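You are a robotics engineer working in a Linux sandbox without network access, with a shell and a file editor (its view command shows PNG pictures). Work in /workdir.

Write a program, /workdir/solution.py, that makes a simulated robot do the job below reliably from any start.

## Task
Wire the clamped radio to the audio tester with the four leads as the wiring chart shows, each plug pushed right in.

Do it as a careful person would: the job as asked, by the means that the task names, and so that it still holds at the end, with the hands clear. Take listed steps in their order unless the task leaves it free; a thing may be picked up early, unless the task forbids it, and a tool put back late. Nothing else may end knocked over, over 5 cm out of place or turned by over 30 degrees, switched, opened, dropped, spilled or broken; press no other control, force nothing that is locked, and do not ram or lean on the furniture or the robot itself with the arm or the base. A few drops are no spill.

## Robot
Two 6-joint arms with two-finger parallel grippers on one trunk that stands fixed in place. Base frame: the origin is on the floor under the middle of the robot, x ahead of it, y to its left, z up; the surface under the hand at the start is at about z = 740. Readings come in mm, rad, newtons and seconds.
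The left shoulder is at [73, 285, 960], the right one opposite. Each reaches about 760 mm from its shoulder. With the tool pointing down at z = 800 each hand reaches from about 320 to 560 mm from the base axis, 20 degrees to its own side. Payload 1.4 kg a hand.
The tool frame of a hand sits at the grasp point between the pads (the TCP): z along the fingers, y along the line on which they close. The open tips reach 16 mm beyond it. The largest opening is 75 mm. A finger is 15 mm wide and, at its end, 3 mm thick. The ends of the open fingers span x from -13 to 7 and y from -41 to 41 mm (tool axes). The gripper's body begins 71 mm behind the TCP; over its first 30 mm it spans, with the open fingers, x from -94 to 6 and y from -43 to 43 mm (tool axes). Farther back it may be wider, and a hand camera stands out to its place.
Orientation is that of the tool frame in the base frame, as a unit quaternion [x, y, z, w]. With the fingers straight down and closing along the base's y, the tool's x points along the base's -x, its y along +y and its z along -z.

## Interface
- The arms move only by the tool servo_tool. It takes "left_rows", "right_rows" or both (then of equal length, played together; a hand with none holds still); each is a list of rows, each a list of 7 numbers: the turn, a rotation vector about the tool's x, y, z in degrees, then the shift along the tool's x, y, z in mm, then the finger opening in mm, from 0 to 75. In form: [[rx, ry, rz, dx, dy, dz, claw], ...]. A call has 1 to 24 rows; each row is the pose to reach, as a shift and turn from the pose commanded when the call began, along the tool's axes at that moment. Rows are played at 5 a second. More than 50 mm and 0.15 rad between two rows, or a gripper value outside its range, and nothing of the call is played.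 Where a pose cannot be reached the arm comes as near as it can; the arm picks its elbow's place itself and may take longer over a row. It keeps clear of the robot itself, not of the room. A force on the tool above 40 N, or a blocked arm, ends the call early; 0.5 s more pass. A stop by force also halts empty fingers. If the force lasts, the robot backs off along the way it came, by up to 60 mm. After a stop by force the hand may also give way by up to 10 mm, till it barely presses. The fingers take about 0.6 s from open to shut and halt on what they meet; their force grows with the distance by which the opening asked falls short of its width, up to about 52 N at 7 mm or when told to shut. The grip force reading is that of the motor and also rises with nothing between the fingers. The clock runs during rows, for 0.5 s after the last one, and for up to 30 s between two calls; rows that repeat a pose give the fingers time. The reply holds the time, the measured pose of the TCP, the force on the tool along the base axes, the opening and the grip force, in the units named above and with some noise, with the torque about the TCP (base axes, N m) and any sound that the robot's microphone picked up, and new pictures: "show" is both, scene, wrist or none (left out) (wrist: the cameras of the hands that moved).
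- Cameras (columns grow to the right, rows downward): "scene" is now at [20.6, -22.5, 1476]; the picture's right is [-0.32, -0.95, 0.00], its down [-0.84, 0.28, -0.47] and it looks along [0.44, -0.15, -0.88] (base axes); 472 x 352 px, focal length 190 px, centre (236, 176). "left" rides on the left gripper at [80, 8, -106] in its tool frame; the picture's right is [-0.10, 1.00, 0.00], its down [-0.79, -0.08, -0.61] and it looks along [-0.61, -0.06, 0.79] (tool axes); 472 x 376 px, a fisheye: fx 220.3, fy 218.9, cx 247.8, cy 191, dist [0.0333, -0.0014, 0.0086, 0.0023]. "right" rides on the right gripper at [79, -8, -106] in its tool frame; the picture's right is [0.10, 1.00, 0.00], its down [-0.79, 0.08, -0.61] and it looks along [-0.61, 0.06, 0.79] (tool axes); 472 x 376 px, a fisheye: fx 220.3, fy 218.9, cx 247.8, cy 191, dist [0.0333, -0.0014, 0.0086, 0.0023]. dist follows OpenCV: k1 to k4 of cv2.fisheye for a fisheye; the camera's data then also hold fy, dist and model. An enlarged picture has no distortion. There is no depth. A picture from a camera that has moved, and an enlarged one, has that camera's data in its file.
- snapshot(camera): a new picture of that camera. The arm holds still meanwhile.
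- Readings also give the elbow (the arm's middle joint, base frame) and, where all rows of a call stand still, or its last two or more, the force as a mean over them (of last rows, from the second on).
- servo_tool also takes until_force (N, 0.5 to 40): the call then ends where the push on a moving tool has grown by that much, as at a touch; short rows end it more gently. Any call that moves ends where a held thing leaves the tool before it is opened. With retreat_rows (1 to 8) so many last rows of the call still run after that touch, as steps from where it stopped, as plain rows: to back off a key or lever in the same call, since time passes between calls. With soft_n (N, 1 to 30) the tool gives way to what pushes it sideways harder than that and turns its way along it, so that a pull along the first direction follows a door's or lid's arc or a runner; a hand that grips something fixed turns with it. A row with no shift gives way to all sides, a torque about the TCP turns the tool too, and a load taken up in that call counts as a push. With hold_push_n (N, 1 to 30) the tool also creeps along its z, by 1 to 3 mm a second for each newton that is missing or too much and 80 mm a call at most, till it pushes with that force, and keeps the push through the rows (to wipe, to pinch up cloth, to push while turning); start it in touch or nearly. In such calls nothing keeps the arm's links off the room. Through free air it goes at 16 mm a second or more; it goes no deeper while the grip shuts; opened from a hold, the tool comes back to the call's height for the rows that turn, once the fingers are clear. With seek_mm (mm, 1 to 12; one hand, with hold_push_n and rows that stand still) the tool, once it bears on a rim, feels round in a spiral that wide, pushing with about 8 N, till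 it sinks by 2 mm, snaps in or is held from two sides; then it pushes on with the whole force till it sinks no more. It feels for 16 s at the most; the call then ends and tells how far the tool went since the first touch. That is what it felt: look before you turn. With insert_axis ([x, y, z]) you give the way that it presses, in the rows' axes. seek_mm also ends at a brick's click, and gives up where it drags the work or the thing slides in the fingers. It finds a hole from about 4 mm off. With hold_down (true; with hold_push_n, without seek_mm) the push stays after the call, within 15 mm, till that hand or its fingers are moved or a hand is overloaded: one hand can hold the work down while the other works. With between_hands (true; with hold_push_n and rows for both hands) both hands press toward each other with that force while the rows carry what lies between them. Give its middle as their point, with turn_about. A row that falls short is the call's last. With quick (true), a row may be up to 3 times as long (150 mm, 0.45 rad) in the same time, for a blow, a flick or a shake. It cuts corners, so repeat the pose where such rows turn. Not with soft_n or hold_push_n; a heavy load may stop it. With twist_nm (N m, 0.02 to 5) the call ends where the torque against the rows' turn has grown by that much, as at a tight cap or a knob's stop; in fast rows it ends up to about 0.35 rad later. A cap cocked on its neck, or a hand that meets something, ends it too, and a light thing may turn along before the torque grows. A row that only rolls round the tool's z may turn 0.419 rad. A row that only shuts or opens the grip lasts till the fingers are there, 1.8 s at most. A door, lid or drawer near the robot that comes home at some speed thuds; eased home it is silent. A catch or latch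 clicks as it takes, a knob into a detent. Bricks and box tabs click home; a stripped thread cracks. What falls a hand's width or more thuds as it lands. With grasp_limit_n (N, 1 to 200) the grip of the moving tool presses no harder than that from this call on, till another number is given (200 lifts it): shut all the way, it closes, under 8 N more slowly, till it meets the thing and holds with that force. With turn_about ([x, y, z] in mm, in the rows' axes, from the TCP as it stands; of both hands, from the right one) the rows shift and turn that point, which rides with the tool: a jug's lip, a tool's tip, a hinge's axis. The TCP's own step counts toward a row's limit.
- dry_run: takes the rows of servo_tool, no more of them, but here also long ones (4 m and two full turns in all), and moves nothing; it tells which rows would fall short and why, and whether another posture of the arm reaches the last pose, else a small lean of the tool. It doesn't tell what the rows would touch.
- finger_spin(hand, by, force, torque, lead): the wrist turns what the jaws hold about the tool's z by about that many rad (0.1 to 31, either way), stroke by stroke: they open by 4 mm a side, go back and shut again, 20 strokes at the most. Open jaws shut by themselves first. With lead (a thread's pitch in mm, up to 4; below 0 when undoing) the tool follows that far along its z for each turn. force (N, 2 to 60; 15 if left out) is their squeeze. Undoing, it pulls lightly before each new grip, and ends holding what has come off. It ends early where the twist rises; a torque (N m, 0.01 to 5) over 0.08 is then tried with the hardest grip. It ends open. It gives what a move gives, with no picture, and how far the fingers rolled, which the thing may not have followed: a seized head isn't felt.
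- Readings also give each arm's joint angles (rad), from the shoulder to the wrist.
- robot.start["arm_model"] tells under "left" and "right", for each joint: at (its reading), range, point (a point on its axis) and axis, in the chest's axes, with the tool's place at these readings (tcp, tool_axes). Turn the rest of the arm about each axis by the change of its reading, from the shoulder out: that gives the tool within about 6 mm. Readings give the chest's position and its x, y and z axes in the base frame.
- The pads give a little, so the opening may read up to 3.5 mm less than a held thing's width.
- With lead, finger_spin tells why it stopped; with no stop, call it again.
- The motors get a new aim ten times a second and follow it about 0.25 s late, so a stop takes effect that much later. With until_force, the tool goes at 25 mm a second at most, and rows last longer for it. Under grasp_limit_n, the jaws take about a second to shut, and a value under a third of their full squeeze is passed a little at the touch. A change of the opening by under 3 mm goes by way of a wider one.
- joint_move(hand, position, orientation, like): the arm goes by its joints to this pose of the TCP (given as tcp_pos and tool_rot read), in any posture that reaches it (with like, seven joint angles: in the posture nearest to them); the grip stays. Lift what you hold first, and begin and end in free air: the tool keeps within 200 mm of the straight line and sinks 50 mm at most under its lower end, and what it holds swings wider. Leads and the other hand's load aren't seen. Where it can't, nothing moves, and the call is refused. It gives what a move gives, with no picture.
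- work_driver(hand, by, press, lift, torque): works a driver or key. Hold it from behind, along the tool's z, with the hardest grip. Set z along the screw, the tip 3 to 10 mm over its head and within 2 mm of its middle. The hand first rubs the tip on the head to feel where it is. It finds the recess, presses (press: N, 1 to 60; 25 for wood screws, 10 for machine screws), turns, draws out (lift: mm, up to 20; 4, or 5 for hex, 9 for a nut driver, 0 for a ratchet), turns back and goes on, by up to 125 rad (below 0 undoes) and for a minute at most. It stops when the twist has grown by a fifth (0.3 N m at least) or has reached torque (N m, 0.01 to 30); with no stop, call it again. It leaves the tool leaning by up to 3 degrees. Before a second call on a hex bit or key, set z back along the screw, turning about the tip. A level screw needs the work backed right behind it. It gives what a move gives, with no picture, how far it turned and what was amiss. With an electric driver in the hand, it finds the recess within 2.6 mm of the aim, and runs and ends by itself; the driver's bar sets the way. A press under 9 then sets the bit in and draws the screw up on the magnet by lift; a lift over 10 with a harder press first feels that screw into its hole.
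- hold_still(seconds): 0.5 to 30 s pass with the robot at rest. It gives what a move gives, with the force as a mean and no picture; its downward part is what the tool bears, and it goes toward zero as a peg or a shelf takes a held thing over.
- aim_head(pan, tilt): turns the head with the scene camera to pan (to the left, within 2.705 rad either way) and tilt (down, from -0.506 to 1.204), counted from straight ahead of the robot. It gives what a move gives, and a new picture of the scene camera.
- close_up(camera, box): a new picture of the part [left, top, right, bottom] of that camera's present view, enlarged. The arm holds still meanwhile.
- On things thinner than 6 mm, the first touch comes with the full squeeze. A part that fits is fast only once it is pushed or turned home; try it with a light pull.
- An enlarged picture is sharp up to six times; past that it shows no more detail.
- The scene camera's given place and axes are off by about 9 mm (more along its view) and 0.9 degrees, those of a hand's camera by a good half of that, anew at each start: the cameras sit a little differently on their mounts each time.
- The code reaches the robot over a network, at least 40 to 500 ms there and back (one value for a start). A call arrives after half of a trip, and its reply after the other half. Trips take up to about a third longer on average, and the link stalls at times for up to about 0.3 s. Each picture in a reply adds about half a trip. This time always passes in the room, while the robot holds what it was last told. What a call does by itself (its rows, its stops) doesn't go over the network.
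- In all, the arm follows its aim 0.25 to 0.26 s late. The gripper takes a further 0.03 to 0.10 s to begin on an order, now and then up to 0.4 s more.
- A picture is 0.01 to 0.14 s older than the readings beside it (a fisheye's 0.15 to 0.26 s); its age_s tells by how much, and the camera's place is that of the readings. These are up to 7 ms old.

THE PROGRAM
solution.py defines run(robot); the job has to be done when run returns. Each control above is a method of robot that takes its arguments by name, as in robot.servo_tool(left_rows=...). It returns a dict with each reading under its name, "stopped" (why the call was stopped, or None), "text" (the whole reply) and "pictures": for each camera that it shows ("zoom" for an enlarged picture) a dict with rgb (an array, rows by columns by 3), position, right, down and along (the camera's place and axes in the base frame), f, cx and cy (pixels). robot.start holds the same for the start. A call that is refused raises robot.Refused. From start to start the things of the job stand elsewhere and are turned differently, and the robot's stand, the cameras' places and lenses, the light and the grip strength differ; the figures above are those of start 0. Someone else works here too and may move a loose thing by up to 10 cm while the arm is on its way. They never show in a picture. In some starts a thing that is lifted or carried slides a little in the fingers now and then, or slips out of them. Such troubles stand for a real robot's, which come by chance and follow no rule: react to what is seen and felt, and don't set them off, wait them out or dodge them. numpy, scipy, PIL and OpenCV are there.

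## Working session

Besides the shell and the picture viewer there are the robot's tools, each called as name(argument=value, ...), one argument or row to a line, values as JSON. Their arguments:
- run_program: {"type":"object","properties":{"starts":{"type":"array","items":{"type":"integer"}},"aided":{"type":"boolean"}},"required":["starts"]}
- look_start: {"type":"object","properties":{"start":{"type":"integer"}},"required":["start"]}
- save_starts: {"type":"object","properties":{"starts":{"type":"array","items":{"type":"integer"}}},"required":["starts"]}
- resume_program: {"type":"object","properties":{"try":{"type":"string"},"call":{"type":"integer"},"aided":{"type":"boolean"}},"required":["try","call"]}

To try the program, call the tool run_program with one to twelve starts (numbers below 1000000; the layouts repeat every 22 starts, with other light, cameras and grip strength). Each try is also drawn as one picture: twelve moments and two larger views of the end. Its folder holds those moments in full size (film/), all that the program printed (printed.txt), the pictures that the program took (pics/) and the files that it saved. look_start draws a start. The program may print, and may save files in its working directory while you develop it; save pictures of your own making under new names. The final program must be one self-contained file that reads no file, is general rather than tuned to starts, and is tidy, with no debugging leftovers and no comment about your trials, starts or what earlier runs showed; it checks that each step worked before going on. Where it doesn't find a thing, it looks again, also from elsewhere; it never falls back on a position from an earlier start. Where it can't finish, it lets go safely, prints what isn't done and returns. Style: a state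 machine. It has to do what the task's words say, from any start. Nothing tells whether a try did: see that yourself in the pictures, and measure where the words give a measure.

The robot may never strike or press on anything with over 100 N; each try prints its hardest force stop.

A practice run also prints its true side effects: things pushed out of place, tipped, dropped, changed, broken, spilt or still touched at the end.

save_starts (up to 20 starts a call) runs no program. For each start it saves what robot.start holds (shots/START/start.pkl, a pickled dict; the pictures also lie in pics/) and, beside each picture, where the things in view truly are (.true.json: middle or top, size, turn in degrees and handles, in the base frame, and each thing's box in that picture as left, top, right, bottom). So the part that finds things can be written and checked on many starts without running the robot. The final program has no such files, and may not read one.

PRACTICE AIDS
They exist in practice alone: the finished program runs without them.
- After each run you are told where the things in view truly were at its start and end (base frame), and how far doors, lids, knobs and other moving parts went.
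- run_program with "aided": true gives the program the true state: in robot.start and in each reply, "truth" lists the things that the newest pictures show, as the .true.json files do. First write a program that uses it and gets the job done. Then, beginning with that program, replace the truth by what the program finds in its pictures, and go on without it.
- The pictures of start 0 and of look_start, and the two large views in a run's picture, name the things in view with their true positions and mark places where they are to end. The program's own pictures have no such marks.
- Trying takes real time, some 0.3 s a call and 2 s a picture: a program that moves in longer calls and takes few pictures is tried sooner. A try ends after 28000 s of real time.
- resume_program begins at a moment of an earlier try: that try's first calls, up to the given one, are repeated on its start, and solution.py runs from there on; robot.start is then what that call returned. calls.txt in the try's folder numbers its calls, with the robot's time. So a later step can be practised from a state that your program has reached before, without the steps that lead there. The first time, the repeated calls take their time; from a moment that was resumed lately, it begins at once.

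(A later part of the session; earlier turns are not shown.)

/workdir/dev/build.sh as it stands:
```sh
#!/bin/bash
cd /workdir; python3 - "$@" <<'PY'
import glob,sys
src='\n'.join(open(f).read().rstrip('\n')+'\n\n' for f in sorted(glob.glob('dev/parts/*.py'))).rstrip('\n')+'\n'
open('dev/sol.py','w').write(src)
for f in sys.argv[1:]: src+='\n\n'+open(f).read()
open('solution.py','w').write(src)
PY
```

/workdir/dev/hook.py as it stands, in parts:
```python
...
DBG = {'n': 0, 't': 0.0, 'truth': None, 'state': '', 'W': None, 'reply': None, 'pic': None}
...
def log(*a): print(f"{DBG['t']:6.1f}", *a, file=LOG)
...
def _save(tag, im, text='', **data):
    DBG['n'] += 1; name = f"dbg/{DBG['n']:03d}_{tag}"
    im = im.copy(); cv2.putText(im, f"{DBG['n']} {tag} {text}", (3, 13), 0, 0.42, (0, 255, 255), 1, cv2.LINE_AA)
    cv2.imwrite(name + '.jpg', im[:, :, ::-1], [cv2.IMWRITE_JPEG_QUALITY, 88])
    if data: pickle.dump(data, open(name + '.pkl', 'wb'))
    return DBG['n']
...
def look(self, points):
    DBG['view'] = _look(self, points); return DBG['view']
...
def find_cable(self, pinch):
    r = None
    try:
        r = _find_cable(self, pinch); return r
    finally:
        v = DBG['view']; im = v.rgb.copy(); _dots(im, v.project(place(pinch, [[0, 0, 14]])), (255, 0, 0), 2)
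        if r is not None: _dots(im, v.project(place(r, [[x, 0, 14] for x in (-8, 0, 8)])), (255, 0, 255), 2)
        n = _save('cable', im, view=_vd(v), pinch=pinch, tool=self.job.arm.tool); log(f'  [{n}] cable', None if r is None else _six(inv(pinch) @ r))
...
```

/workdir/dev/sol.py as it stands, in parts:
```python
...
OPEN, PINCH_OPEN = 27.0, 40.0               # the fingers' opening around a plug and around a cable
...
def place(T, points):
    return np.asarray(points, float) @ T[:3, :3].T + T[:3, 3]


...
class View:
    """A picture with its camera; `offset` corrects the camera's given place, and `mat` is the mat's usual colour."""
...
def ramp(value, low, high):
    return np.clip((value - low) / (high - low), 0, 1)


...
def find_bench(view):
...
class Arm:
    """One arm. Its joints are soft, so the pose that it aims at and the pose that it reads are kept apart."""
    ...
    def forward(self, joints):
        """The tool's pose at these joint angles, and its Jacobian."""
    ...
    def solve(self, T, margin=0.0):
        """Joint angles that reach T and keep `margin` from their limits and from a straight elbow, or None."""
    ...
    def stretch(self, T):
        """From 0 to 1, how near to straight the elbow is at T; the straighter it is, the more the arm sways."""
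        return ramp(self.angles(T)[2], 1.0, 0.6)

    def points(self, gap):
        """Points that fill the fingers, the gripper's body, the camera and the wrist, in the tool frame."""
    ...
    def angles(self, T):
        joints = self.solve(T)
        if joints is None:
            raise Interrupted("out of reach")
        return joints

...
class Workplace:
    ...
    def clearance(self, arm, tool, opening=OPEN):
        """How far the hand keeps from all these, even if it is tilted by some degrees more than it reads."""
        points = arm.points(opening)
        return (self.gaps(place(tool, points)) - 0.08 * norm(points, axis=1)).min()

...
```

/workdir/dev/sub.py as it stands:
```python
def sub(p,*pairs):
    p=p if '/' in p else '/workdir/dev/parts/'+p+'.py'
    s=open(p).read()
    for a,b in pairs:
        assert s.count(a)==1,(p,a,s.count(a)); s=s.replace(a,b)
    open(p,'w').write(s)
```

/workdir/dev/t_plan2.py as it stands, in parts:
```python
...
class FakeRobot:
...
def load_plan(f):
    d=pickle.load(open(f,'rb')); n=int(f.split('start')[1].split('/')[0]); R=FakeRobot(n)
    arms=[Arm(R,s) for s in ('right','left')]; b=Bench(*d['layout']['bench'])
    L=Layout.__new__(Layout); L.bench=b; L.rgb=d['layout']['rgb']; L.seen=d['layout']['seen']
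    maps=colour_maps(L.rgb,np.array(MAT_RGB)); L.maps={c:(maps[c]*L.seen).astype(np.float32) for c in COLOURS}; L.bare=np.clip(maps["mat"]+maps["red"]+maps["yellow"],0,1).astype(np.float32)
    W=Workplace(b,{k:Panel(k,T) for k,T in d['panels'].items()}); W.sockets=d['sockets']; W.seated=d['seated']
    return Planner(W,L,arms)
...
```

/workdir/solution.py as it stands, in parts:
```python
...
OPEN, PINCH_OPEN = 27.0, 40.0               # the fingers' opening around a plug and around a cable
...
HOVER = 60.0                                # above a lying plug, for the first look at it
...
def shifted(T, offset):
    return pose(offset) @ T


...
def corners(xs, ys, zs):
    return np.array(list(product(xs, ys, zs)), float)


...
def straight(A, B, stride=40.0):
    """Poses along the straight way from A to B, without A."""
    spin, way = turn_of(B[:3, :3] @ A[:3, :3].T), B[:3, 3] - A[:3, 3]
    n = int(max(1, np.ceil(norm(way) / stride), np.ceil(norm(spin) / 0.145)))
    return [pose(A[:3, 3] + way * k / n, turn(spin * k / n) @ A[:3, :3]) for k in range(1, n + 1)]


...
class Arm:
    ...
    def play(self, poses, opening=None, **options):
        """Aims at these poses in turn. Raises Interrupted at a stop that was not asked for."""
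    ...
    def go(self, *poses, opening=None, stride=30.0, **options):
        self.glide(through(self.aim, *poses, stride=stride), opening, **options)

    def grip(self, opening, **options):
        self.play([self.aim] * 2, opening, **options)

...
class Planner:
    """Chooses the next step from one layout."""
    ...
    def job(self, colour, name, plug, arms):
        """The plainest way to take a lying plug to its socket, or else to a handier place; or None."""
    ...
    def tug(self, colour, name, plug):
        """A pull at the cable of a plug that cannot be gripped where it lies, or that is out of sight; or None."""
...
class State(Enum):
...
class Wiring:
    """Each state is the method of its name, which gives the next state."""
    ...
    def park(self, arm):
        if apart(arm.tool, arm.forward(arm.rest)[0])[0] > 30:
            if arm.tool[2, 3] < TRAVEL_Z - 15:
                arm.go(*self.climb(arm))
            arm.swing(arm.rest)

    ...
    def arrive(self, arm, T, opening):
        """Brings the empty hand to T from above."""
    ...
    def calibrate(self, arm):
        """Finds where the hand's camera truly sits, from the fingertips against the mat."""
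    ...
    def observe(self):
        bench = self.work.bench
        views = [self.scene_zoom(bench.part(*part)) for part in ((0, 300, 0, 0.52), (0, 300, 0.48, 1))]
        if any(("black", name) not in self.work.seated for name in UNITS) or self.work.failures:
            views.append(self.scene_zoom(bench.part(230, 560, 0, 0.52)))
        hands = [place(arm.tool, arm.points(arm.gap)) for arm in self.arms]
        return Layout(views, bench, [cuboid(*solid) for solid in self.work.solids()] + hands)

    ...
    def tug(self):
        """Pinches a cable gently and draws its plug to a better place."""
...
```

View /workdir/tmp/a.png

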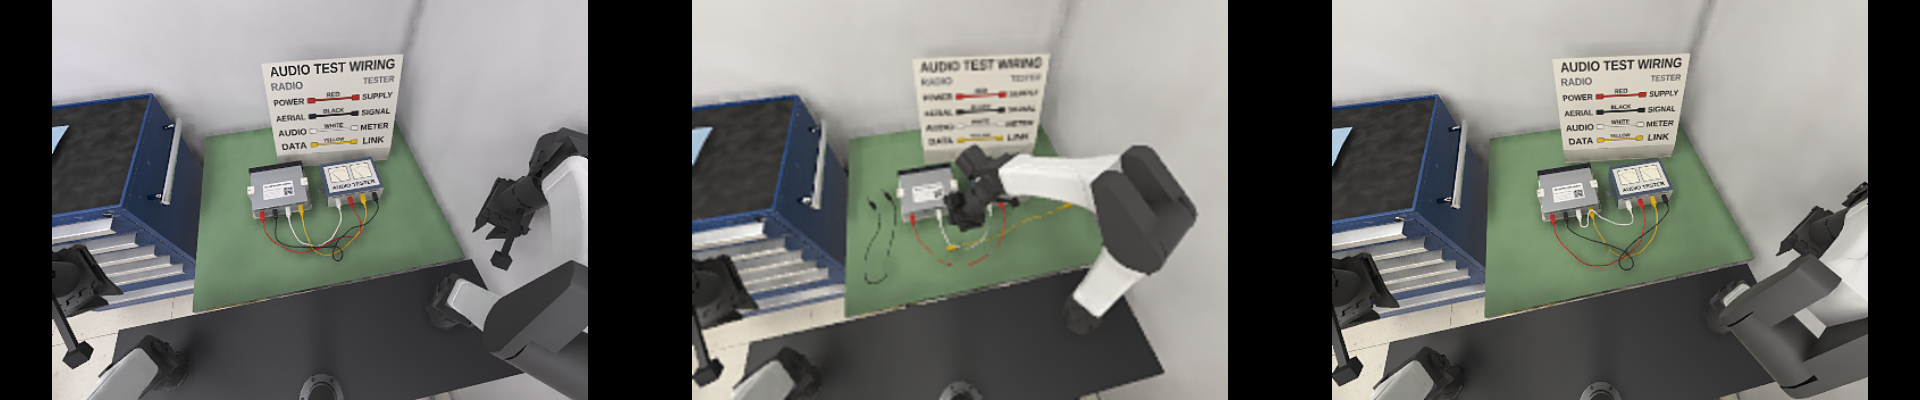

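```bash
cd /workdir && cat > dev/t_route2.py <<'E'
import sys,re; sys.path.insert(0,'dev')
from t_plan2 import *
np.set_printoptions(precision=2,suppress=True,linewidth=200)
for run in sorted(glob.glob('runs/02[01]*')):
    fs=sorted(glob.glob(run+'/dbg/*layout.pkl'))
    if not fs: continue
    M=pickle.load(open(run+'/dbg/moves.pkl','rb'))
    P=load_plan(fs[0]); arm=P.arms[0]
    parks=[m for m in M if m['side']=='right' and m['q'][1]<-0.4 and m['state']=='choose']
    if not parks: continue
    q=parks[0]['q']; pts=place(arm.forward(q)[0],arm.points(OPEN))
    worst=[min(place(arm.forward(x)[0],arm.points(OPEN))[:,1].min() for x in np.linspace(m['q0'],m['q'],12)) for m in M if m['side']=='right' and m['dist']>100]
    print(run[5:],'right %.0f'%P.work.bench.right,'rest j1 %.2f'%q[0],'hand min y %.0f'%pts[:,1].min(),'clear %.0f'%P.work.clearance(arm,arm.forward(q)[0]),'swing beyond edge',np.sort(np.round(np.array(worst)-P.work.bench.right))[:5])
E
python3 dev/t_route2.py
```

```text
020_start48 right -587 rest j1 -1.41 hand min y -538 clear 63 swing beyond edge [ 3. 20. 21. 24. 25.]
020_start58 right -480 rest j1 -0.60 hand min y -468 clear 32 swing beyond edge [ 6. 12. 12. 13. 13.]
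020_start67 right -485 rest j1 -0.69 hand min y -484 clear 21 swing beyond edge [-5. -0.  0.  0.  1.]
020_start69 right -488 rest j1 -0.70 hand min y -482 clear 26 swing beyond edge [-1.  3.  3.  3.  4.]
021_start70 right -597 rest j1 -1.39 hand min y -538 clear 64 swing beyond edge [10. 20. 30. 31. 34.]
021_start72 right -532 rest j1 -1.08 hand min y -529 clear 23 swing beyond edge [-13.  -7.  -6.  -6.  -5.]
021_start80 right -498 rest j1 -0.79 hand min y -497 clear 21 swing beyond edge [-4.  1.  1.  1.  1.]
021_start82 right -596 rest j1 -1.40 hand min y -538 clear 64 swing beyond edge [19. 19. 22. 24. 25.]
021_start91 right -478 rest j1 -0.59 hand min y -467 clear 31 swing beyond edge [2. 7. 9. 9. 9.]
```

```bash
cd /workdir && cp -r dev/parts dev/parts_021 && python3 - <<'E'
import sys; sys.path.insert(0,'dev')
from sub import sub
sub('50_arm',('''    def stretch(self, T):
        """From 0 to 1, how near to straight the elbow is at T; the straighter it is, the more the arm sways."""
        return ramp(self.angles(T)[2], 1.0, 0.6)
''','''    def unsteadiness(self, T):
        """How prone the arm is to sway at T, with its elbow near straight or its wrist bent far sideways."""
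        joints = self.angles(T)
        return ramp(joints[2], 1.0, 0.6) + 0.18 * ramp(abs(joints[4] - np.pi / 2), 0.42, 0.55)
'''),('''    def swing(self, joints, opening=None):
        """Goes to these joint angles by turning the joints evenly."""
        start = self.solve(self.aim)
        way = [self.forward(q)[0] for q in np.linspace(self.joints if start is None else start, joints, 200)]
        stops = [self.aim]
''','''    def arc(self, postures, count):
        """The tool's poses while the joints turn evenly from here through these postures."""
        start = self.solve(self.aim)
        postures = [self.joints if start is None else start, *postures]
        return [self.forward(q)[0] for a, b in zip(postures, postures[1:]) for q in np.linspace(a, b, count)]

    def swing(self, *postures, opening=None):
        way, stops = self.arc(postures, 200), [self.aim]
'''),("self.swing(self.angles(T), opening)","self.swing(self.angles(T), opening=opening)"))
sub('60_plan',("3 * arm.stretch(tool)","3 * arm.unsteadiness(tool)"),
("and arm.stretch(pinch) < 0.5):\n                yield abs(askew) + lean / 2 + arm.stretch(pinch), pinch","and arm.unsteadiness(pinch) < 0.5):\n                yield 1.5 * abs(askew) + 5 * lean ** 2 + 3 * arm.unsteadiness(pinch), pinch"),
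('''    def anchor(self, colour):''','''    def route(self, arm, goal):
        """Postures that lead to `goal`, by way of a folded arm where the hand would else come near something."""
        folded = [np.r_[joints[0], arm.FOLDED[1:]] for joints in (arm.joints, goal)]
        routes = ([goal], [np.r_[goal[0], arm.joints[1:]], goal], [np.r_[arm.joints[0], goal[1:]], goal], [*folded, goal])
        return min(routes, key=lambda route: 0.3 * len(route) + sum(
            ramp(self.clearance(arm, T), 28, -28) ** 2 for T in arm.arc(route, 24 // len(route))) * len(route) * 4)

    def anchor(self, colour):'''))
sub('70_machine',("            arm.swing(arm.rest)\n","            arm.swing(*([arm.rest] if self.work is None else self.work.route(arm, arm.rest)))\n"),
("        arm.swing(top, opening)\n","        arm.swing(*self.work.route(arm, top), opening=opening)\n"),
("            if place(arm.forward(joints)[0], arm.points(OPEN))[:, 1].min() > self.work.bench.right:\n","            if self.work.clearance(arm, arm.forward(joints)[0]) > 36:\n"))
E
bash dev/build.sh dev/hook.py
cat > dev/t_route.py <<'E'
import sys,re; sys.path.insert(0,'dev')
from t_plan2 import *
np.set_printoptions(precision=2,suppress=True,linewidth=200)
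for run in sorted(glob.glob('runs/021*')):
    fs=sorted(glob.glob(run+'/dbg/*layout.pkl'))
    if not fs: continue
    M=pickle.load(open(run+'/dbg/moves.pkl','rb')); P=load_plan(fs[0]); W=P.work; A={a.side:a for a in P.arms}
    arm=A['right']
    for turned in np.arange(-0.5, -1.5, -0.1):
        joints = np.r_[turned, arm.FOLDED[1:]]
        if W.clearance(arm, arm.forward(joints)[0]) > 36: arm.rest = joints
    out=[]
    for m in M[3:]:
        if m['dist']>100 and (m['q0'][1]<-0.4 or m['q'][1]<-0.4):
            arm=A[m['side']]; a,b=(arm.rest if q[1]<-0.4 else q for q in (m['q0'],m['q'])); arm.joints=a; arm.aim=arm.forward(a)[0]
            t=time.time(); r=W.route(arm,b); t=time.time()-t
            c=lambda r:int(min(W.clearance(arm,T) for T in arm.arc(r,20)))
            out.append(f"{m['side'][0]}{len(r)}:{c([b])}"+(f">{c(r)}" if len(r)>1 else ''))
    print(run[5:],A['right'].rest[0].round(1),' '.join(out),'%.2fs'%t)
E
python3 dev/t_route.py
```

```text
021_start70 -1.4 r2:4>17 r1:44 r1:48 r1:26 r1:34 r1:22 r1:30 r1:50 r1:42 r1:26 r1:30 r1:45 r1:48 l2:15>61 l2:-40>34 r1:43 r1:25 l2:-11>63 l2:-17>57 l2:-14>60 l2:-20>53 l2:-13>55 l2:-20>51 l2:-10>63 l2:-17>56 l1:-36 l2:-23>54 l2:-27>55 l1:-21 l2:-12>57 l2:-20>55 l1:-24 l2:-22>61 l2:0>42 l1:-33 0.11s
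021_start72 -0.9 r1:20 r1:42 r1:40 r1:33 r1:41 r1:42 r1:42 r1:42 r1:41 r1:42 r1:41 r1:41 r1:27 r1:39 l1:30 l2:3>41 l2:-29>56 l2:13>48 l2:-14>60 l2:17>48 r1:40 r1:37 0.12s
021_start80 -0.6 r1:33 r1:50 r1:40 r1:50 r1:50 r1:50 r1:47 l1:51 l1:17 r1:40 r1:50 r1:38 r1:50 r1:32 r1:39 l2:-7>43 l2:14>37 l1:47 l1:53 l2:4>64 l2:-1>61 l2:0>51 l2:0>37 l2:-4>26 l2:-8>25 l2:-5>26 l1:49 l1:17 l1:33 l1:33 l1:34 r1:34 0.12s
021_start82 -1.4 r1:32 r1:55 r1:47 r1:40 r1:40 r1:38 r1:38 r1:54 r1:47 r2:15>51 r1:38 r1:58 r1:41 l1:20 l2:-39>37 l1:-18 l1:-17 l1:-23 l1:-17 l1:-23 l1:-14 l1:-22 l1:-17 l1:-17 l1:-21 l1:-21 0.12s
021_start91 -0.5 r1:3 r1:42 r1:48 r1:48 r1:41 r1:48 r1:47 r1:38 r1:48 r1:48 r1:42 r1:48 r1:48 l1:54 l2:-31>14 l2:-4>29 l2:-6>34 l2:-3>20 l1:37 l1:41 l1:45 l1:49 l1:49 l1:33 l1:22 r1:48 r1:23 l1:61 l1:59 l1:61 l1:53 l1:36 l2:11>64 l1:20 l1:19 l1:42 l1:44 l1:47 l1:47 l1:53 l1:48 0.12s
```

```bash
cd /workdir && python3 - <<'E'
import sys; sys.path.insert(0,'dev')
from sub import sub
sub('60_plan',('''        return min(routes, key=lambda route: 0.3 * len(route) + sum(
            ramp(self.clearance(arm, T), 28, -28) ** 2 for T in arm.arc(route, 24 // len(route))) * len(route) * 4)
''','''        return min(routes, key=lambda route: len(route) / 25
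                   + sum(ramp(self.clearance(arm, T), 28, -28) ** 2 for T in arm.arc(route, 12)))
'''))
E
cat > dev/exp_pinch.py <<'E'
def _exp(self):
    for arm in self.arms: self.park(arm)
    for colour, tests in (('black', (3.6, 3.2, 2.8, 2.8, 2.4, 3.0, 3.0, 2.6)), ('white', (3.0, 2.4, 1.8)), ('red', (3.0, 2.4, 1.8))):
        for arm in self.arms: self.park(arm)
        P = self.planner = Planner(self.work, self.observe(), self.arms)
        self.job = P.tug(colour, 'radio', P.loose[colour][0][1])
        if self.job is None: log('no tug', colour); continue
        arm = self.job.arm; self.calibrate(arm)
        log('PINCH', colour, arm.side, self.job.pinch[:3, 3], 'lean', np.arccos(-self.job.pinch[2, 2]))
        self.arrive(arm, shifted(self.job.pinch, [0, 0, HOVER]), PINCH_OPEN)
        for opening in tests:
            try:
                pinch = self.find_cable(self.job.pinch)
                arm.go(shifted(pinch, [0, 0, 20]), opening=OPEN)
                arm.play(straight(arm.aim, shifted(pinch, [0, 0, -24]), 4), until_force=4)
                z = arm.tool[2, 3] - pinch[2, 3]
                arm.play([shifted(arm.aim, [0, 0, -4])] * 2, 10)
                st = lambda: (round(arm.gap, 1), DBG['reply'][arm.side + '_grasp_force'])
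                out = []
                try:
                    arm.grip(opening); out.append(st())
                    arm.grip(opening); out.append(st())
                    arm.go(shifted(arm.tool, [0, 0, 25]), stride=10); out.append(st())
                except Interrupted as e: out.append(str(e)[:70]); out.append(st())
                v = arm.look(place(arm.tool, corners([-30, 30], [-40, 40], [-15, 45]))); n = _save('held', v.rgb, str(opening))
                log('  TEST', opening, 'z %.1f' % z, out, n)
                arm.go(shifted(pinch, [0, 0, 4]), stride=10)
                arm.go(arm.aim, shifted(arm.aim, [0, 0, 15]), opening=OPEN, stride=5)
                arm.go(shifted(pinch, [0, 0, HOVER]), opening=PINCH_OPEN)
            except Interrupted as e: log('  FAIL', e)
    return State.FINISH
Wiring.choose = _exp
E
cat dev/build.sh; cat dev/hook.py dev/exp_pinch.py > tmp/h.py; bash dev/build.sh tmp/h.py; tail -3 solution.py
```

```text
#!/bin/bash
cd /workdir; python3 - "$@" <<'PY'
import glob,sys
src='\n'.join(open(f).read().rstrip('\n')+'\n\n' for f in sorted(glob.glob('dev/parts/*.py'))).rstrip('\n')+'\n'
open('dev/sol.py','w').write(src)
for f in sys.argv[1:]: src+='\n\n'+open(f).read()
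open('solution.py','w').write(src)
PY
            except Interrupted as e: log('  FAIL', e)
    return State.FINISH
Wiring.choose = _exp
```

run_program(
  starts=[70,82,91,76],
)

```text
start 70: the program ran to its end; ended at 235 s after 194 calls; force stops 0; side effects: none; picture: runs/022_start70/film.png
truly, at the start (base frame, mm): black lead middle [526.0, 100.0, 742.0]; black plug middle [706.0, 94.0, 747.0], turned -55.0 degrees; red lead middle [302.0, -268.0, 743.0]; red plug middle [292.0, -14.0, 747.0], turned 3.0 degrees; red plug middle [314.0, -523.0, 747.0], turned -177.0 degrees; yellow lead middle [327.0, -158.0, 743.0]; yellow plug middle [333.0, 59.0, 747.0], turned -2.0 degrees; yellow plug middle [321.0, -375.0, 747.0], turned 177.0 degrees; white lead middle [413.0, -260.0, 743.0]; white plug middle [420.0, -88.0, 747.0], turned -2.0 degrees; white plug middle [406.0, -432.0, 747.0], turned 178.0 degrees
truly, at the end (base frame, mm): black lead middle [526.0, 99.0, 742.0]; black plug middle [671.0, 143.0, 747.0], turned -53.0 degrees; black plug middle [705.0, 90.0, 747.0], turned -55.0 degrees; red lead middle [300.0, -269.0, 743.0]; red plug middle [292.0, -16.0, 747.0], turned 2.0 degrees; red plug middle [316.0, -521.0, 747.0], turned -177.0 degrees; yellow lead middle [327.0, -158.0, 743.0]; yellow plug middle [333.0, 59.0, 747.0], turned -2.0 degrees; yellow plug middle [321.0, -375.0, 747.0], turned 177.0 degrees; white lead middle [412.0, -256.0, 743.0]; white plug middle [400.0, -86.0, 747.0], turned -2.0 degrees; white plug middle [407.0, -425.0, 747.0], turned 172.0 degrees
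Not done: the red lead is not in the radio.
Not done: the red lead is not in the tester.
Not done: the yellow lead is not in the radio.
Not done: the yellow lead is not in the tester.
Not done: the white lead is not in the radio.
Not done: the white lead is not in the tester.
Not done: the black lead is not in the radio.
Not done: the black lead is not in the tester.
FINISH: stopped in row 4 (right hand): the arm was blocked; the commanded pose is now the measured one

start 82: the program ran to its end; ended at 292 s after 211 calls; force stops 0; side effects: none; picture: runs/022_start82/film.png
truly, at the start (base frame, mm): black lead middle [500.0, 170.0, 742.0]; black plug middle [676.0, 146.0, 747.0], turned -107.0 degrees; black plug middle [658.0, 89.0, 747.0], turned -107.0 degrees; red lead middle [355.0, -212.0, 743.0]; red plug middle [349.0, 33.0, 747.0], turned 22.0 degrees; red plug middle [324.0, -463.0, 747.0], turned -177.0 degrees; yellow lead middle [382.0, -253.0, 744.0]; yellow plug middle [306.0, -55.0, 747.0], turned 20.0 degrees; yellow plug middle [405.0, -459.0, 747.0], turned -174.0 degrees; white lead middle [455.0, -296.0, 743.0]; white plug middle [427.0, -127.0, 747.0], turned 9.0 degrees; white plug middle [483.0, -466.0, 747.0], turned -171.0 degrees
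truly, at the end (base frame, mm): black lead middle [490.0, 167.0, 742.0]; black plug middle [658.0, 89.0, 747.0], turned -108.0 degrees; red lead middle [357.0, -214.0, 743.0]; red plug middle [349.0, 33.0, 747.0], turned 23.0 degrees; red plug middle [326.0, -466.0, 747.0], turned 178.0 degrees; yellow lead middle [382.0, -253.0, 744.0]; yellow plug middle [306.0, -55.0, 747.0], turned 20.0 degrees; yellow plug middle [405.0, -459.0, 747.0], turned -174.0 degrees; white lead middle [455.0, -297.0, 743.0]; white plug middle [428.0, -127.0, 747.0], turned 11.0 degrees; white plug middle [483.0, -467.0, 747.0], turned -169.0 degrees
Not done: the red lead is not in the radio.
Not done: the red lead is not in the tester.
Not done: the yellow lead is not in the radio.
Not done: the yellow lead is not in the tester.
Not done: the white lead is not in the radio.
Not done: the white lead is not in the tester.
Not done: the black lead is not in the radio.
Not done: the black lead is not in the tester.

start 91: the program ran to its end; ended at 286 s after 201 calls; force stops 0; side effects: none; picture: runs/022_start91/film.png
truly, at the start (base frame, mm): black lead middle [527.0, 297.0, 740.0]; black plug middle [695.0, 237.0, 747.0], turned -119.0 degrees; black plug middle [666.0, 185.0, 747.0], turned -119.0 degrees; red lead middle [414.0, -85.0, 743.0]; red plug middle [397.0, 166.0, 747.0], turned 2.0 degrees; red plug middle [419.0, -335.0, 747.0], turned 176.0 degrees; yellow lead middle [412.0, -199.0, 744.0]; yellow plug middle [432.0, 15.0, 747.0], turned 2.0 degrees; yellow plug middle [395.0, -415.0, 747.0], turned 175.0 degrees; white lead middle [376.0, -115.0, 743.0]; white plug middle [379.0, 57.0, 747.0], turned -1.0 degrees; white plug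 middle [373.0, -287.0, 747.0], turned 179.0 degrees; top tool cabinet drawer middle [557.0, 750.0, 872.0], slid to 0.0 (shut 0.0, open 375.0)
truly, at the end (base frame, mm): black lead middle [526.0, 300.0, 740.0]; black plug middle [695.0, 237.0, 747.0], turned -119.0 degrees; black plug middle [662.0, 185.0, 747.0], turned -120.0 degrees; red lead middle [415.0, -77.0, 743.0]; red plug middle [396.0, 172.0, 747.0], turned -4.0 degrees; red plug middle [420.0, -325.0, 747.0], turned 175.0 degrees; yellow lead middle [418.0, -199.0, 744.0]; yellow plug middle [433.0, 17.0, 747.0], turned 5.0 degrees; yellow plug middle [395.0, -415.0, 747.0], turned 175.0 degrees; white lead middle [384.0, -116.0, 743.0]; white plug middle [379.0, 56.0, 747.0], turned -2.0 degrees; white plug middle [373.0, -286.0, 747.0], turned 172.0 degrees
truly, parts that move: top tool cabinet drawer slides from 0 (shut) to 375 (open) mm: 0 at the start, 0 to 0 on the way, 0 at the end
Not done: the red lead is not in the radio.
Not done: the red lead is not in the tester.
Not done: the yellow lead is not in the radio.
Not done: the yellow lead is not in the tester.
Not done: the white lead is not in the radio.
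Not done: the white lead is not in the tester.
Not done: the black lead is not in the radio.
Not done: the black lead is not in the tester.

start 76: the program crashed; ended at 3218 s after 2424 calls; force stops 10, the hardest at 40 N; side effects: wire black lead is still touched; picture: runs/022_start76/film.png
truly, at the start (base frame, mm): black lead middle [503.0, 85.0, 742.0]; black plug middle [681.0, 92.0, 747.0], turned -98.0 degrees; black plug middle [673.0, 33.0, 747.0], turned -97.0 degrees; red lead middle [316.0, -256.0, 743.0]; red plug middle [296.0, -2.0, 747.0], turned 4.0 degrees; red plug middle [335.0, -510.0, 747.0], turned -176.0 degrees; yellow lead middle [453.0, -193.0, 743.0]; yellow plug middle [445.0, 24.0, 747.0], turned 2.0 degrees; yellow plug middle [461.0, -410.0, 747.0], turned -179.0 degrees; white lead middle [471.0, -370.0, 743.0]; white plug middle [475.0, -198.0, 747.0], turned -2.0 degrees; white plug middle [461.0, -541.0, 747.0], turned 175.0 degrees; top tool cabinet drawer middle [607.0, 600.0, 872.0], slid to 0.0 (shut 0.0, open 375.0); second tool cabinet drawer middle [607.0, 600.0, 779.0], slid to 0.0 (shut 0.0, open 375.0)
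truly, at the end (base frame, mm): black lead middle [150.0, 400.0, 734.0]; black plug middle [213.0, 376.0, 880.0], turned -82.0 degrees; red lead middle [316.0, -256.0, 743.0]; red plug middle [296.0, -2.0, 747.0], turned 4.0 degrees; red plug middle [335.0, -510.0, 747.0], turned -176.0 degrees; yellow lead middle [453.0, -195.0, 743.0]; yellow plug middle [471.0, 18.0, 747.0], turned -12.0 degrees; yellow plug middle [461.0, -410.0, 747.0], turned -179.0 degrees; white lead middle [471.0, -370.0, 743.0]; white plug middle [475.0, -198.0, 747.0], turned -2.0 degrees; white plug middle [461.0, -541.0, 747.0], turned 175.0 degrees
truly, parts that move: top tool cabinet drawer slides from 0 (shut) to 375 (open) mm: 0 at the start, 0 to 0 on the way, 0 at the end; second tool cabinet drawer slides from 0 (shut) to 375 (open) mm: 0 at the start, 0 to 0 on the way, 0 at the end
he stop); the commanded pose is now the measured one
CHOOSE: stopped in row 7 (right hand): the arm was blocked; the commanded pose is now the measured one
CHOOSE: stopped in row 6 (right hand): the arm was blocked; the commanded pose is now the measured one
CHOOSE: stopped in row 6 (right hand): the force on the tool passed its limit at 40 N (the readings are from after the stop); the commanded pose is now the measured one
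CHOOSE: stopped in row 6 (right hand): the force on the tool passed its limit at 40 N (the readings are from after the stop); the commanded pose is now the measured one
CHOOSE: stopped in row 6 (right hand): the force on the tool passed its limit at 40 N (the readings are from after the stop); the commanded pose is now the measured one
CHOOSE: stopped in row 6 (right hand): the force on the tool passed its limit at 40 N (the readings are from after the stop); the commanded pose is now the measured one
CHOOSE: stopped in row 7 (right hand): the arm was blocked; the commanded pose is now the measured one
CHOOSE: stopped in row 6 (right hand): the arm was blocked; the commanded pose is now the measured one
CHOOSE: stopped in row 7 (right hand): the arm was blocked; the commanded pose is now the measured one
CHOOSE: stopped in row 6 (right hand): the arm was blocked; the commanded pose is now the measured one
CHOOSE: stopped in row 6 (right hand): the arm was blocked; the commanded pose is now the measured one
CHOOSE: stopped in row 6 (right hand): the force on the tool passed its limit at 40 N (the readings are from after the stop); the commanded pose is now the measured one
CHOOSE: stopped in row 7 (right hand): the arm was blocked; the commanded pose is now the measured one
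CHOOSE: stopped in row 6 (right hand): the force on the tool passed its limit at 40 N (the readings are from after the stop); the commanded pose is now the measured one
Traceback (most recent call last):
  File "solution.py", line 1900, in run
    try: W.run()
         ~~~~~^^
  File "solution.py", line 1328, in run
    state = getattr(self, state.name.lower())()
  File "solution.py", line 1910, in _exp
    self.job = P.tug(colour, 'radio', P.loose[colour][0][1])
                                      ~~~~~~~~~~~~~~~^^^
IndexError: list index out of range
```

```bash
cd /workdir && for s in 70 82 91; do echo == $s; grep -E "PINCH|TEST|FAIL|!!|no tug" runs/022_start$s/log.txt | cut -c1-200; done; echo == 76; grep -E "PINCH|TEST|FAIL|!!|no tug" runs/022_start76/log.txt | head -40 | cut -c1-200
```

```text
== 70
  29.9 PINCH black left [395.8 105.6 756. ] lean 0.2500000000000002
  42.1   TEST 3.6 z -1.1 [(3.4, 2.6), (3.4, 2.4), (3.4, 2.6)] 6
  53.5   TEST 3.2 z -0.9 [(3.1, 3.1), (3.1, 3.0), (3.3, 3.2)] 8
  65.2   TEST 2.8 z -1.1 [(3.1, 3.2), (3.1, 3.5), (3.1, 3.1)] 10
  76.8   TEST 2.8 z -1.1 [(3.1, 4.5), (3.1, 4.4), (3.1, 4.4)] 12
  88.4   TEST 2.4 z -1.7 [(3.1, 4.1), (3.1, 4.6), (3.1, 4.1)] 14
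  99.9   TEST 3.0 z -1.8 [(3.1, 4.1), (3.1, 4.5), (3.1, 4.5)] 16
 112.0   TEST 3.0 z -1.5 [(3.1, 4.3), (3.1, 4.8), (3.1, 5.1)] 18
 123.5   TEST 2.6 z -1.5 [(3.1, 5.4), (3.1, 4.3), (3.1, 5.3)] 20
 132.1 PINCH white right [ 404.8 -203.9  756. ] lean 0.0
 155.8   TEST 3.0 z -1.2 [(3.4, 2.5), (3.4, 2.5), (3.4, 2.6)] 22
 165.2   TEST 2.4 z -1.0 ['stopped in row 2 (right hand): the held thing left the tool; the comma', (3.4, 1.3)] 24
 176.8   TEST 1.8 z -1.0 [(3.1, 5.9), (3.1, 5.7), (3.1, 6.0)] 26
 189.5 PINCH red right [ 307.2 -444.   756. ] lean 0.0
 206.5   TEST 3.0 z 0.4 [(3.3, 4.2), (3.3, 4.4), (3.3, 4.5)] 28
 219.5   TEST 2.4 z 0.2 [(3.3, 3.9), (3.3, 4.2), (3.3, 4.0)] 30
 228.8   TEST 1.8 z 0.4 ['stopped in row 2 (right hand): the held thing left the tool; the comma', (3.0, 9.2)] 32
 234.6 !! finish Interrupted stopped in row 4 (right hand): the arm was blocked; the commanded pose is now the measured one
== 82
  34.8 PINCH black left [558.8 184.7 756. ] lean 0.25000000000000067
  50.7   TEST 3.6 z 2.0 [(3.5, 1.4), (3.5, 0.7), (3.5, 0.9)] 6
  64.8   TEST 3.2 z 2.4 [(3.4, 3.0), (3.4, 2.7), (3.4, 2.4)] 8
  81.2   TEST 2.8 z 4.3 [(3.2, 3.4), (3.2, 3.4), (3.2, 3.1)] 10
  94.9   TEST 2.8 z 2.1 [(3.2, 4.1), (3.2, 4.3), (3.2, 4.5)] 12
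 106.4   TEST 2.4 z 4.0 ['stopped in row 1 (left hand): the held thing left the tool; the comman', (2.0, 0.0)] 14
 120.2   TEST 3.0 z 2.1 [(3.1, 5.6), (3.1, 5.7), (3.1, 5.1)] 16
 134.3   TEST 3.0 z 2.3 [(3.2, 4.7), (3.2, 5.3), (3.2, 5.0)] 18
 150.4   TEST 2.6 z 2.9 [(3.2, 5.4), (3.2, 5.0), (3.2, 5.4)] 20
 160.4 PINCH white right [ 430.2 -215.4  756. ] lean 0.0
 187.2   TEST 3.0 z -0.1 [(3.2, 6.8), (3.2, 6.5), (3.2, 7.1)] 22
 205.3   TEST 2.4 z -0.2 [(3.2, 5.3), (3.2, 5.3), (3.2, 5.6)] 24
 216.9   TEST 1.8 z -0.2 ['stopped in row 2 (right hand): the held thing left the tool; the comma', (2.9, 11.6)] 26
 229.1 PINCH red right [ 315.7 -378.7  756. ] lean 0.0
 249.0   TEST 3.0 z 0.2 [(3.4, 2.2), (3.4, 1.9), (3.4, 2.0)] 28
 272.2   TEST 2.4 z 0.3 [(3.1, 9.4), (3.1, 8.8), (3.1, 8.3)] 30
 285.2   TEST 1.8 z 0.3 ['stopped in row 2 (right hand): the held thing left the tool; the comma', (3.2, 3.4)] 32
 286.6   FAIL stopped in row 1 (right hand): the held thing left the tool; the commanded pose is now the measured one
== 91
  32.0 PINCH black left [557.8 233.1 756. ] lean 0.2500000000000002
  45.1   TEST 3.6 z 22.0 [(2.9, 0.1), (2.9, 0.0), (2.9, 0.0)] 7
  61.9   TEST 3.2 z 4.5 [(3.6, 0.1), (3.6, 0.2), (3.6, 0.1)] 9
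  74.4   TEST 2.8 z 22.3 [(2.6, 0.0), (2.6, 0.1), (2.6, 0.0)] 11
  86.4   TEST 2.8 z 4.2 ['stopped in row 2 (left hand): the held thing left the tool; the comman', (3.6, 0.1)] 13
 100.0   TEST 2.4 z 4.3 [(3.1, 5.4), (3.1, 5.4), (3.1, 5.0)] 15
 114.0   TEST 3.0 z 4.2 [(3.4, 4.1), (3.4, 4.6), (3.4, 4.5)] 17
 127.4   TEST 3.0 z 5.0 [(3.1, 3.6), (3.1, 3.6), (3.1, 3.9)] 19
 143.8   TEST 2.6 z 4.2 [(3.1, 5.2), (3.1, 4.5), (3.1, 5.5)] 21
 154.3 PINCH white right [367.7 -74.  756. ] lean 0.0
 183.4   TEST 3.0 z 0.7 [(3.4, 1.9), (3.4, 1.8), (3.4, 2.1)] 23
 195.0   TEST 2.4 z 0.6 ['stopped in row 2 (right hand): the held thing left the tool; the comma', (3.4, 4.6)] 25
 196.5   FAIL stopped in row 1 (right hand): the held thing left the tool; the commanded pose is now the measured one
 203.5   TEST 1.8 z 0.5 ['stopped in row 2 (right hand): the held thing left the tool; the comma', (3.1, 9.7)] 27
 213.9 PINCH red right [389.2 -34.9 756. ] lean 1.4901161193847656e-08
 238.3   TEST 3.0 z 2.0 [(3.4, 6.0), (3.4, 6.1), (3.4, 5.9)] 29
 262.2   TEST 2.4 z 2.1 [(3.1, 7.6), (3.1, 7.1), (3.1, 8.0)] 31
 273.6   TEST 1.8 z 2.1 ['stopped in row 2 (right hand): the held thing left the tool; the comma', (2.9, 10.1)] 33
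== 76
  31.4 PINCH black left [534.5 112.6 756. ] lean 0.25000000000000067
  42.3   TEST 3.6 z 22.0 [(4.3, 0.1), (4.3, 0.0), (4.3, 0.1)] 6
  59.4   TEST 3.2 z 2.7 [(3.4, 3.2), (3.4, 2.8), (3.4, 3.0)] 8
  72.5   TEST 2.8 z 3.5 [(3.4, 4.1), (3.4, 4.0), (3.4, 4.0)] 10
  85.3   TEST 2.8 z 2.6 [(3.4, 3.3), (3.4, 3.6), (3.4, 3.6)] 12
  95.8   TEST 2.4 z 2.8 ['stopped in row 2 (left hand): the held thing left the tool; the comman', (3.4, 3.8)] 14
 107.5   TEST 3.0 z 16.2 [(2.4, 0.1), (2.4, 0.0), (2.4, 0.0)] 16
 120.8   TEST 3.0 z 2.6 [(3.4, 2.8), (3.4, 2.9), (3.4, 3.3)] 18
 133.3   TEST 2.6 z 3.0 [(3.4, 3.6), (3.4, 4.0), (3.4, 4.1)] 20
 142.9 PINCH white right [ 464.9 -483.1  756. ] lean 2.1073424255447017e-08
 153.8 PINCH black left [544.4  49.1 756. ] lean 0.45000000000000007
 174.8   TEST 3.6 z 4.0 [(4.6, 0.0), (4.6, 0.1), (4.6, 0.1)] 22
 192.3   TEST 3.2 z 3.9 [(3.6, 0.4), (3.6, 0.6), (3.6, 0.9)] 24
 205.0   TEST 2.8 z 8.0 [(2.9, 6.1), (2.9, 5.4), (2.9, 5.4)] 26
 217.5   TEST 2.8 z 7.2 [(2.4, 2.0), (2.4, 2.2), (1.9, 0.1)] 28
 230.4   TEST 2.4 z 4.1 [(2.9, 6.5), (2.9, 6.6), (2.9, 6.0)] 30
 242.9   TEST 3.0 z 8.7 [(1.9, 0.0), (1.9, 0.2), (1.9, 0.0)] 32
 256.2   TEST 3.0 z 3.7 [(2.9, 5.7), (2.9, 5.6), (2.9, 5.0)] 34
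 269.3   TEST 2.6 z 4.1 [(2.9, 5.0), (2.9, 4.7), (2.9, 4.2)] 36
 279.3 PINCH white right [ 464.9 -483.   756. ] lean 0.0
 290.7 PINCH black left [473.2  46.2 756. ] lean 0.25000000000000067
 311.7   TEST 3.6 z 3.1 [(3.6, 0.4), (3.6, 1.0), (3.6, 0.4)] 38
 325.1   TEST 3.2 z 3.1 [(3.4, 3.2), (3.4, 3.6), (3.4, 3.6)] 40
 336.7   TEST 2.8 z 19.4 [(2.6, 0.1), (2.6, 0.1), (2.6, 0.0)] 42
 349.9   TEST 2.8 z 3.0 [(3.4, 3.4), (3.4, 3.4), (3.4, 3.6)] 44
 360.3   TEST 2.4 z 3.9 ['stopped in row 2 (left hand): the held thing left the tool; the comman', (3.4, 3.3)] 46
 373.6   TEST 3.0 z 5.1 [(3.4, 3.2), (3.4, 3.5), (3.4, 2.5)] 48
 386.2   TEST 3.0 z 4.1 [(3.4, 3.8), (3.4, 4.3), (3.4, 3.2)] 50
 398.9   TEST 2.6 z 3.4 [(3.4, 3.9), (3.4, 4.0), (3.4, 3.4)] 52
 408.6 PINCH white right [ 464.9 -482.8  756. ] lean 1.4901161193847656e-08
 418.4 PINCH black left [521.1 112.5 756. ] lean 0.2500000000000002
 441.4   TEST 3.6 z 2.7 [(4.6, 0.1), (4.6, 0.0), (4.6, 0.0)] 54
 453.8   TEST 3.2 z 2.7 [(3.4, 2.3), (3.4, 2.1), (3.4, 2.3)] 56
 466.5   TEST 2.8 z 2.6 [(3.4, 3.1), (3.4, 2.7), (3.4, 3.6)] 58
 479.1   TEST 2.8 z 4.5 [(3.4, 3.6), (3.4, 4.3), (3.4, 4.2)] 60
 489.5   TEST 2.4 z 2.6 ['stopped in row 2 (left hand): the held thing left the tool; the comman', (3.4, 2.9)] 62
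 503.9   TEST 3.0 z 17.2 [(2.2, 0.2), (2.2, 0.1), (2.2, 0.0)] 64
 517.2   TEST 3.0 z 4.7 [(2.4, 0.0), (2.4, 0.0), (2.4, 0.1)] 66
 527.8   TEST 2.6 z 4.0 ['stopped in row 2 (left hand): the held thing left the tool; the comman', (3.1, 5.2)] 68
 537.0 PINCH white right [ 464.9 -483.   756. ] lean 0.0
```

```bash
cd /workdir && awk '$1>=133 && $1<=156' runs/022_start76/log.txt | cut -c1-200; cat > dev/t_route2.py <<'E'
import sys,re; sys.path.insert(0,'dev')
from t_plan2 import *
np.set_printoptions(precision=2,suppress=True,linewidth=200)
M=pickle.load(open('runs/022_start76/dbg/moves.pkl','rb'))
for m in M:
    if 130<m['t']<158: print(m['t'],m['state'],m['side'],m['q0'],m['q'],m['err'])
M=pickle.load(open('runs/022_start70/dbg/moves.pkl','rb'))
for m in M[-4:]: print(m['t'],m['state'],m['side'],m['q0'],m['q'],m['err'])
E
python3 dev/t_route2.py; grep -c "right hand" runs/022_start76/log.txt; grep "right hand" runs/022_start76/log.txt | head -5; ls runs/022_start76/film
```

```text
 133.3   TEST 2.6 z 3.0 [(3.4, 3.6), (3.4, 4.0), (3.4, 4.1)] 20
 142.9 PINCH white right [ 464.9 -483.1  756. ] lean 2.1073424255447017e-08
 151.9   stopped in row 6 (right hand): the arm was blocked; the commanded pose is n
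 151.9 RECOVER
 153.8 PINCH black left [544.4  49.1 756. ] lean 0.45000000000000007
132.1 read_chart left [0.38 1.08 1.06 0.72 1.6  0.13] [0.38 1.07 1.04 0.78 1.6  0.13] [ -4.2   2.5 -13.3]
133.3 read_chart left [0.38 1.07 1.04 0.78 1.6  0.13] [0.38 1.07 1.05 0.76 1.6  0.13] [ 1.84 -1.72  6.4 ]
134.6 read_chart left [0.38 1.07 1.05 0.76 1.6  0.13] [0.38 1.07 1.03 0.8  1.6  0.13] [-2.57 -0.01 -4.22]
136.3 read_chart left [0.38 1.07 1.03 0.8  1.6  0.13] [0.38 1.02 0.97 0.91 1.61 0.13] [-0.46 -0.72 -4.7 ]
137.4 read_chart left [0.38 1.02 0.97 0.91 1.61 0.13] [0.38 0.98 0.8  1.1  1.61 0.13] [-1.    0.85 -6.6 ]
138.4 read_chart left [0.38 0.98 0.8  1.1  1.61 0.13] [-0.49 -0.52  2.2   1.2   1.56  0.01] [ 1.67 -2.03  3.56]
151.9 recover right [-1.    0.07  1.72  1.22  1.56  0.49] [-1.4  -0.49  2.19  1.2   1.57 -0.  ] [-0.13 -1.49  0.85]
153.8 recover left [-0.49 -0.52  2.2   1.2   1.56  0.01] [0.52 0.92 0.91 0.9  1.75 0.39] [-8.44 -5.32  3.12]
228.8 read_chart right [-0.64  0.53  2.14  0.46  1.57  0.93] [-0.64  0.53  2.14  0.48  1.57  0.93] [-1.98  0.89 -3.2 ]
229.7 read_chart right [-0.64  0.53  2.14  0.48  1.57  0.93] [-0.64  0.49  2.13  0.54  1.57  0.94] [-0.64 -0.23 -1.76]
231.3 read_chart right [-0.64  0.49  2.13  0.54  1.57  0.94] [-0.64  0.37  2.09  0.69  1.57  0.94] [-0.68  0.69 -2.2 ]
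232.2 finish right [-0.64  0.37  2.09  0.69  1.57  0.94] [-0.64  0.26  1.97  0.91  1.57  0.94] [-0.4  -0.03 -3.4 ]
64
 151.9   stopped in row 6 (right hand): the arm was blocked; the commanded pose is n
 288.6   stopped in row 8 (right hand): the force on the tool passed its limit at 40
 416.6   stopped in row 7 (right hand): the arm was blocked; the commanded pose is n
 546.0   stopped in row 7 (right hand): the arm was blocked; the commanded pose is n
 676.2   stopped in row 6 (right hand): the force on the tool passed its limit at 40
00_0s.png
01_76s.png
02_166s.png
03_321s.png
04_607s.png
05_832s.png
06_1025s.png
07_1400s.png
08_1921s.png
09_2367s.png
10_2763s.png
11_3218s.png
```

View /workdir/runs/022_start76/film.png

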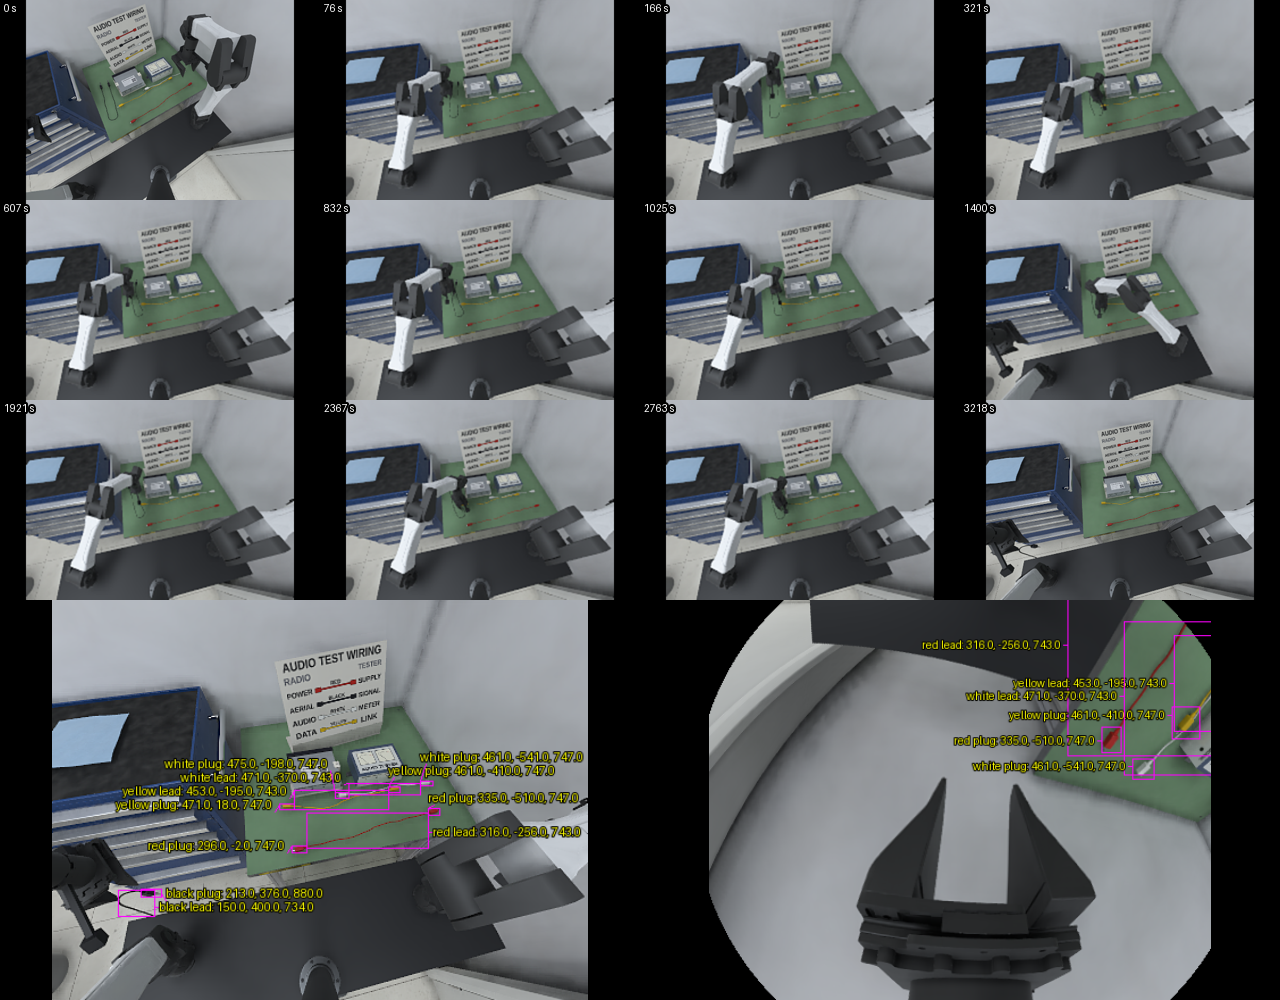

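```bash
cd /workdir && cat > dev/t_route2.py <<'E'
import sys,re; sys.path.insert(0,'dev')
from t_plan2 import *
np.set_printoptions(precision=2,suppress=True,linewidth=200)
import json
def ext(arm,q):
    T=arm.forward(np.array(q))[0]; p=arm.points(OPEN); P=place(T,p); k=P[:,1].argmin(); return 'tcp',T[:3,3].round(),'extreme',P[k].round(),'in tool',p[k].round()
for n in (76,70,72,80):
    R=FakeRobot(n); arm=Arm(R,'right'); print(n,[k for k in R.start if 'truth' in k])
arm=Arm(FakeRobot(76),'right')
M=pickle.load(open('runs/022_start76/dbg/moves.pkl','rb'))
for m in [m for m in M if m['state']=='recover' and m['side']=='right'][:6]: print(m['q0'],*ext(arm,m['q0']))
print(*ext(arm,[-1.4,-0.5,2.2,1.2,1.57,0]))
print('72',*ext(arm,[-0.96,-0.39,2.18,1.14,1.66,0.18]))
for q in np.linspace([-0.64,0.26,1.97,0.91,1.57,0.94],[-1.4,-0.5,2.2,1.2,1.57,0],6): print('70',*ext(arm,q))
E
python3 dev/t_route2.py; grep -h "bench\|learn" runs/022_start76/log.txt | head -3; python3 - <<'E'
import sys; sys.path.insert(0,'/workdir/dev')
from t_plan2 import *
for n in (10,4,6,14,16,3):
    R=FakeRobot(n); v=View(R.start['pictures']['scene']); b=find_bench(v); print(n, b and (b.front,b.right,b.left))
E
```

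```text
76 []
70 []
72 []
80 []
[-1.    0.07  1.72  1.22  1.56  0.49] tcp [ 231. -527.  983.] extreme [ 190. -617. 1061.] in tool [-94. -43. -71.]
[-0.89  0.21  1.58  1.3   1.57  0.63] tcp [ 271. -521.  982.] extreme [ 229. -613. 1056.] in tool [-94. -43. -71.]
[-0.95  0.14  1.64  1.29  1.56  0.58] tcp [ 250. -520.  988.] extreme [ 207. -612. 1062.] in tool [-94. -43. -71.]
[-0.98  0.11  1.68  1.27  1.56  0.54] tcp [ 239. -521.  986.] extreme [ 198. -613. 1060.] in tool [-94. -43. -71.]
[-1.04  0.04  1.75  1.21  1.57  0.45] tcp [ 217. -529.  985.] extreme [ 177. -617. 1064.] in tool [-94. -43. -71.]
[-1.05  0.04  1.76  1.21  1.57  0.44] tcp [ 213. -529.  985.] extreme [ 172. -617. 1064.] in tool [-94. -43. -71.]
tcp [  87. -456.  976.] extreme [  57. -537. 1067.] in tool [-94. -43. -71.]
72 tcp [ 157. -451.  965.] extreme [ 153. -536. 1058.] in tool [-94. -43. -71.]
70 tcp [ 316. -446.  872.] extreme [ 358. -540.  943.] in tool [-94.  43. -71.]
70 tcp [ 270. -470.  903.] extreme [ 227. -562.  976.] in tool [-94. -43. -71.]
70 tcp [ 221. -482.  929.] extreme [ 179. -572. 1005.] in tool [-94. -43. -71.]
70 tcp [ 172. -483.  950.] extreme [ 134. -571. 1030.] in tool [-94. -43. -71.]
70 tcp [ 127. -474.  965.] extreme [  92. -558. 1051.] in tool [-94. -43. -71.]
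70 tcp [  87. -456.  976.] extreme [  57. -537. 1067.] in tool [-94. -43. -71.]
  11.5   [2] learn radio [0.04, 0.99] [ 498.8 -111.9  781.4    0.3   -0.5   -0.4] guess [ 522.7 -109.3  786.     0.     0.     0.7]
  14.3   [3] learn tester [0.03, 1.0] [ 498.3 -359.6  779.2    0.9    1.1   -0.6] guess [ 525.7 -361.7  786.     0.     0.     0.7]
10 (np.float64(241.0), np.float64(-633.0), np.float64(177.0))
4 (np.float64(193.0), np.float64(-573.0), np.float64(228.0))
6 (np.float64(190.0), np.float64(-546.0), np.float64(276.0))
14 (np.float64(181.0), np.float64(-471.0), np.float64(336.0))
16 (np.float64(256.0), np.float64(-576.0), np.float64(225.0))
3 (np.float64(193.0), np.float64(-480.0), np.float64(324.0))
```

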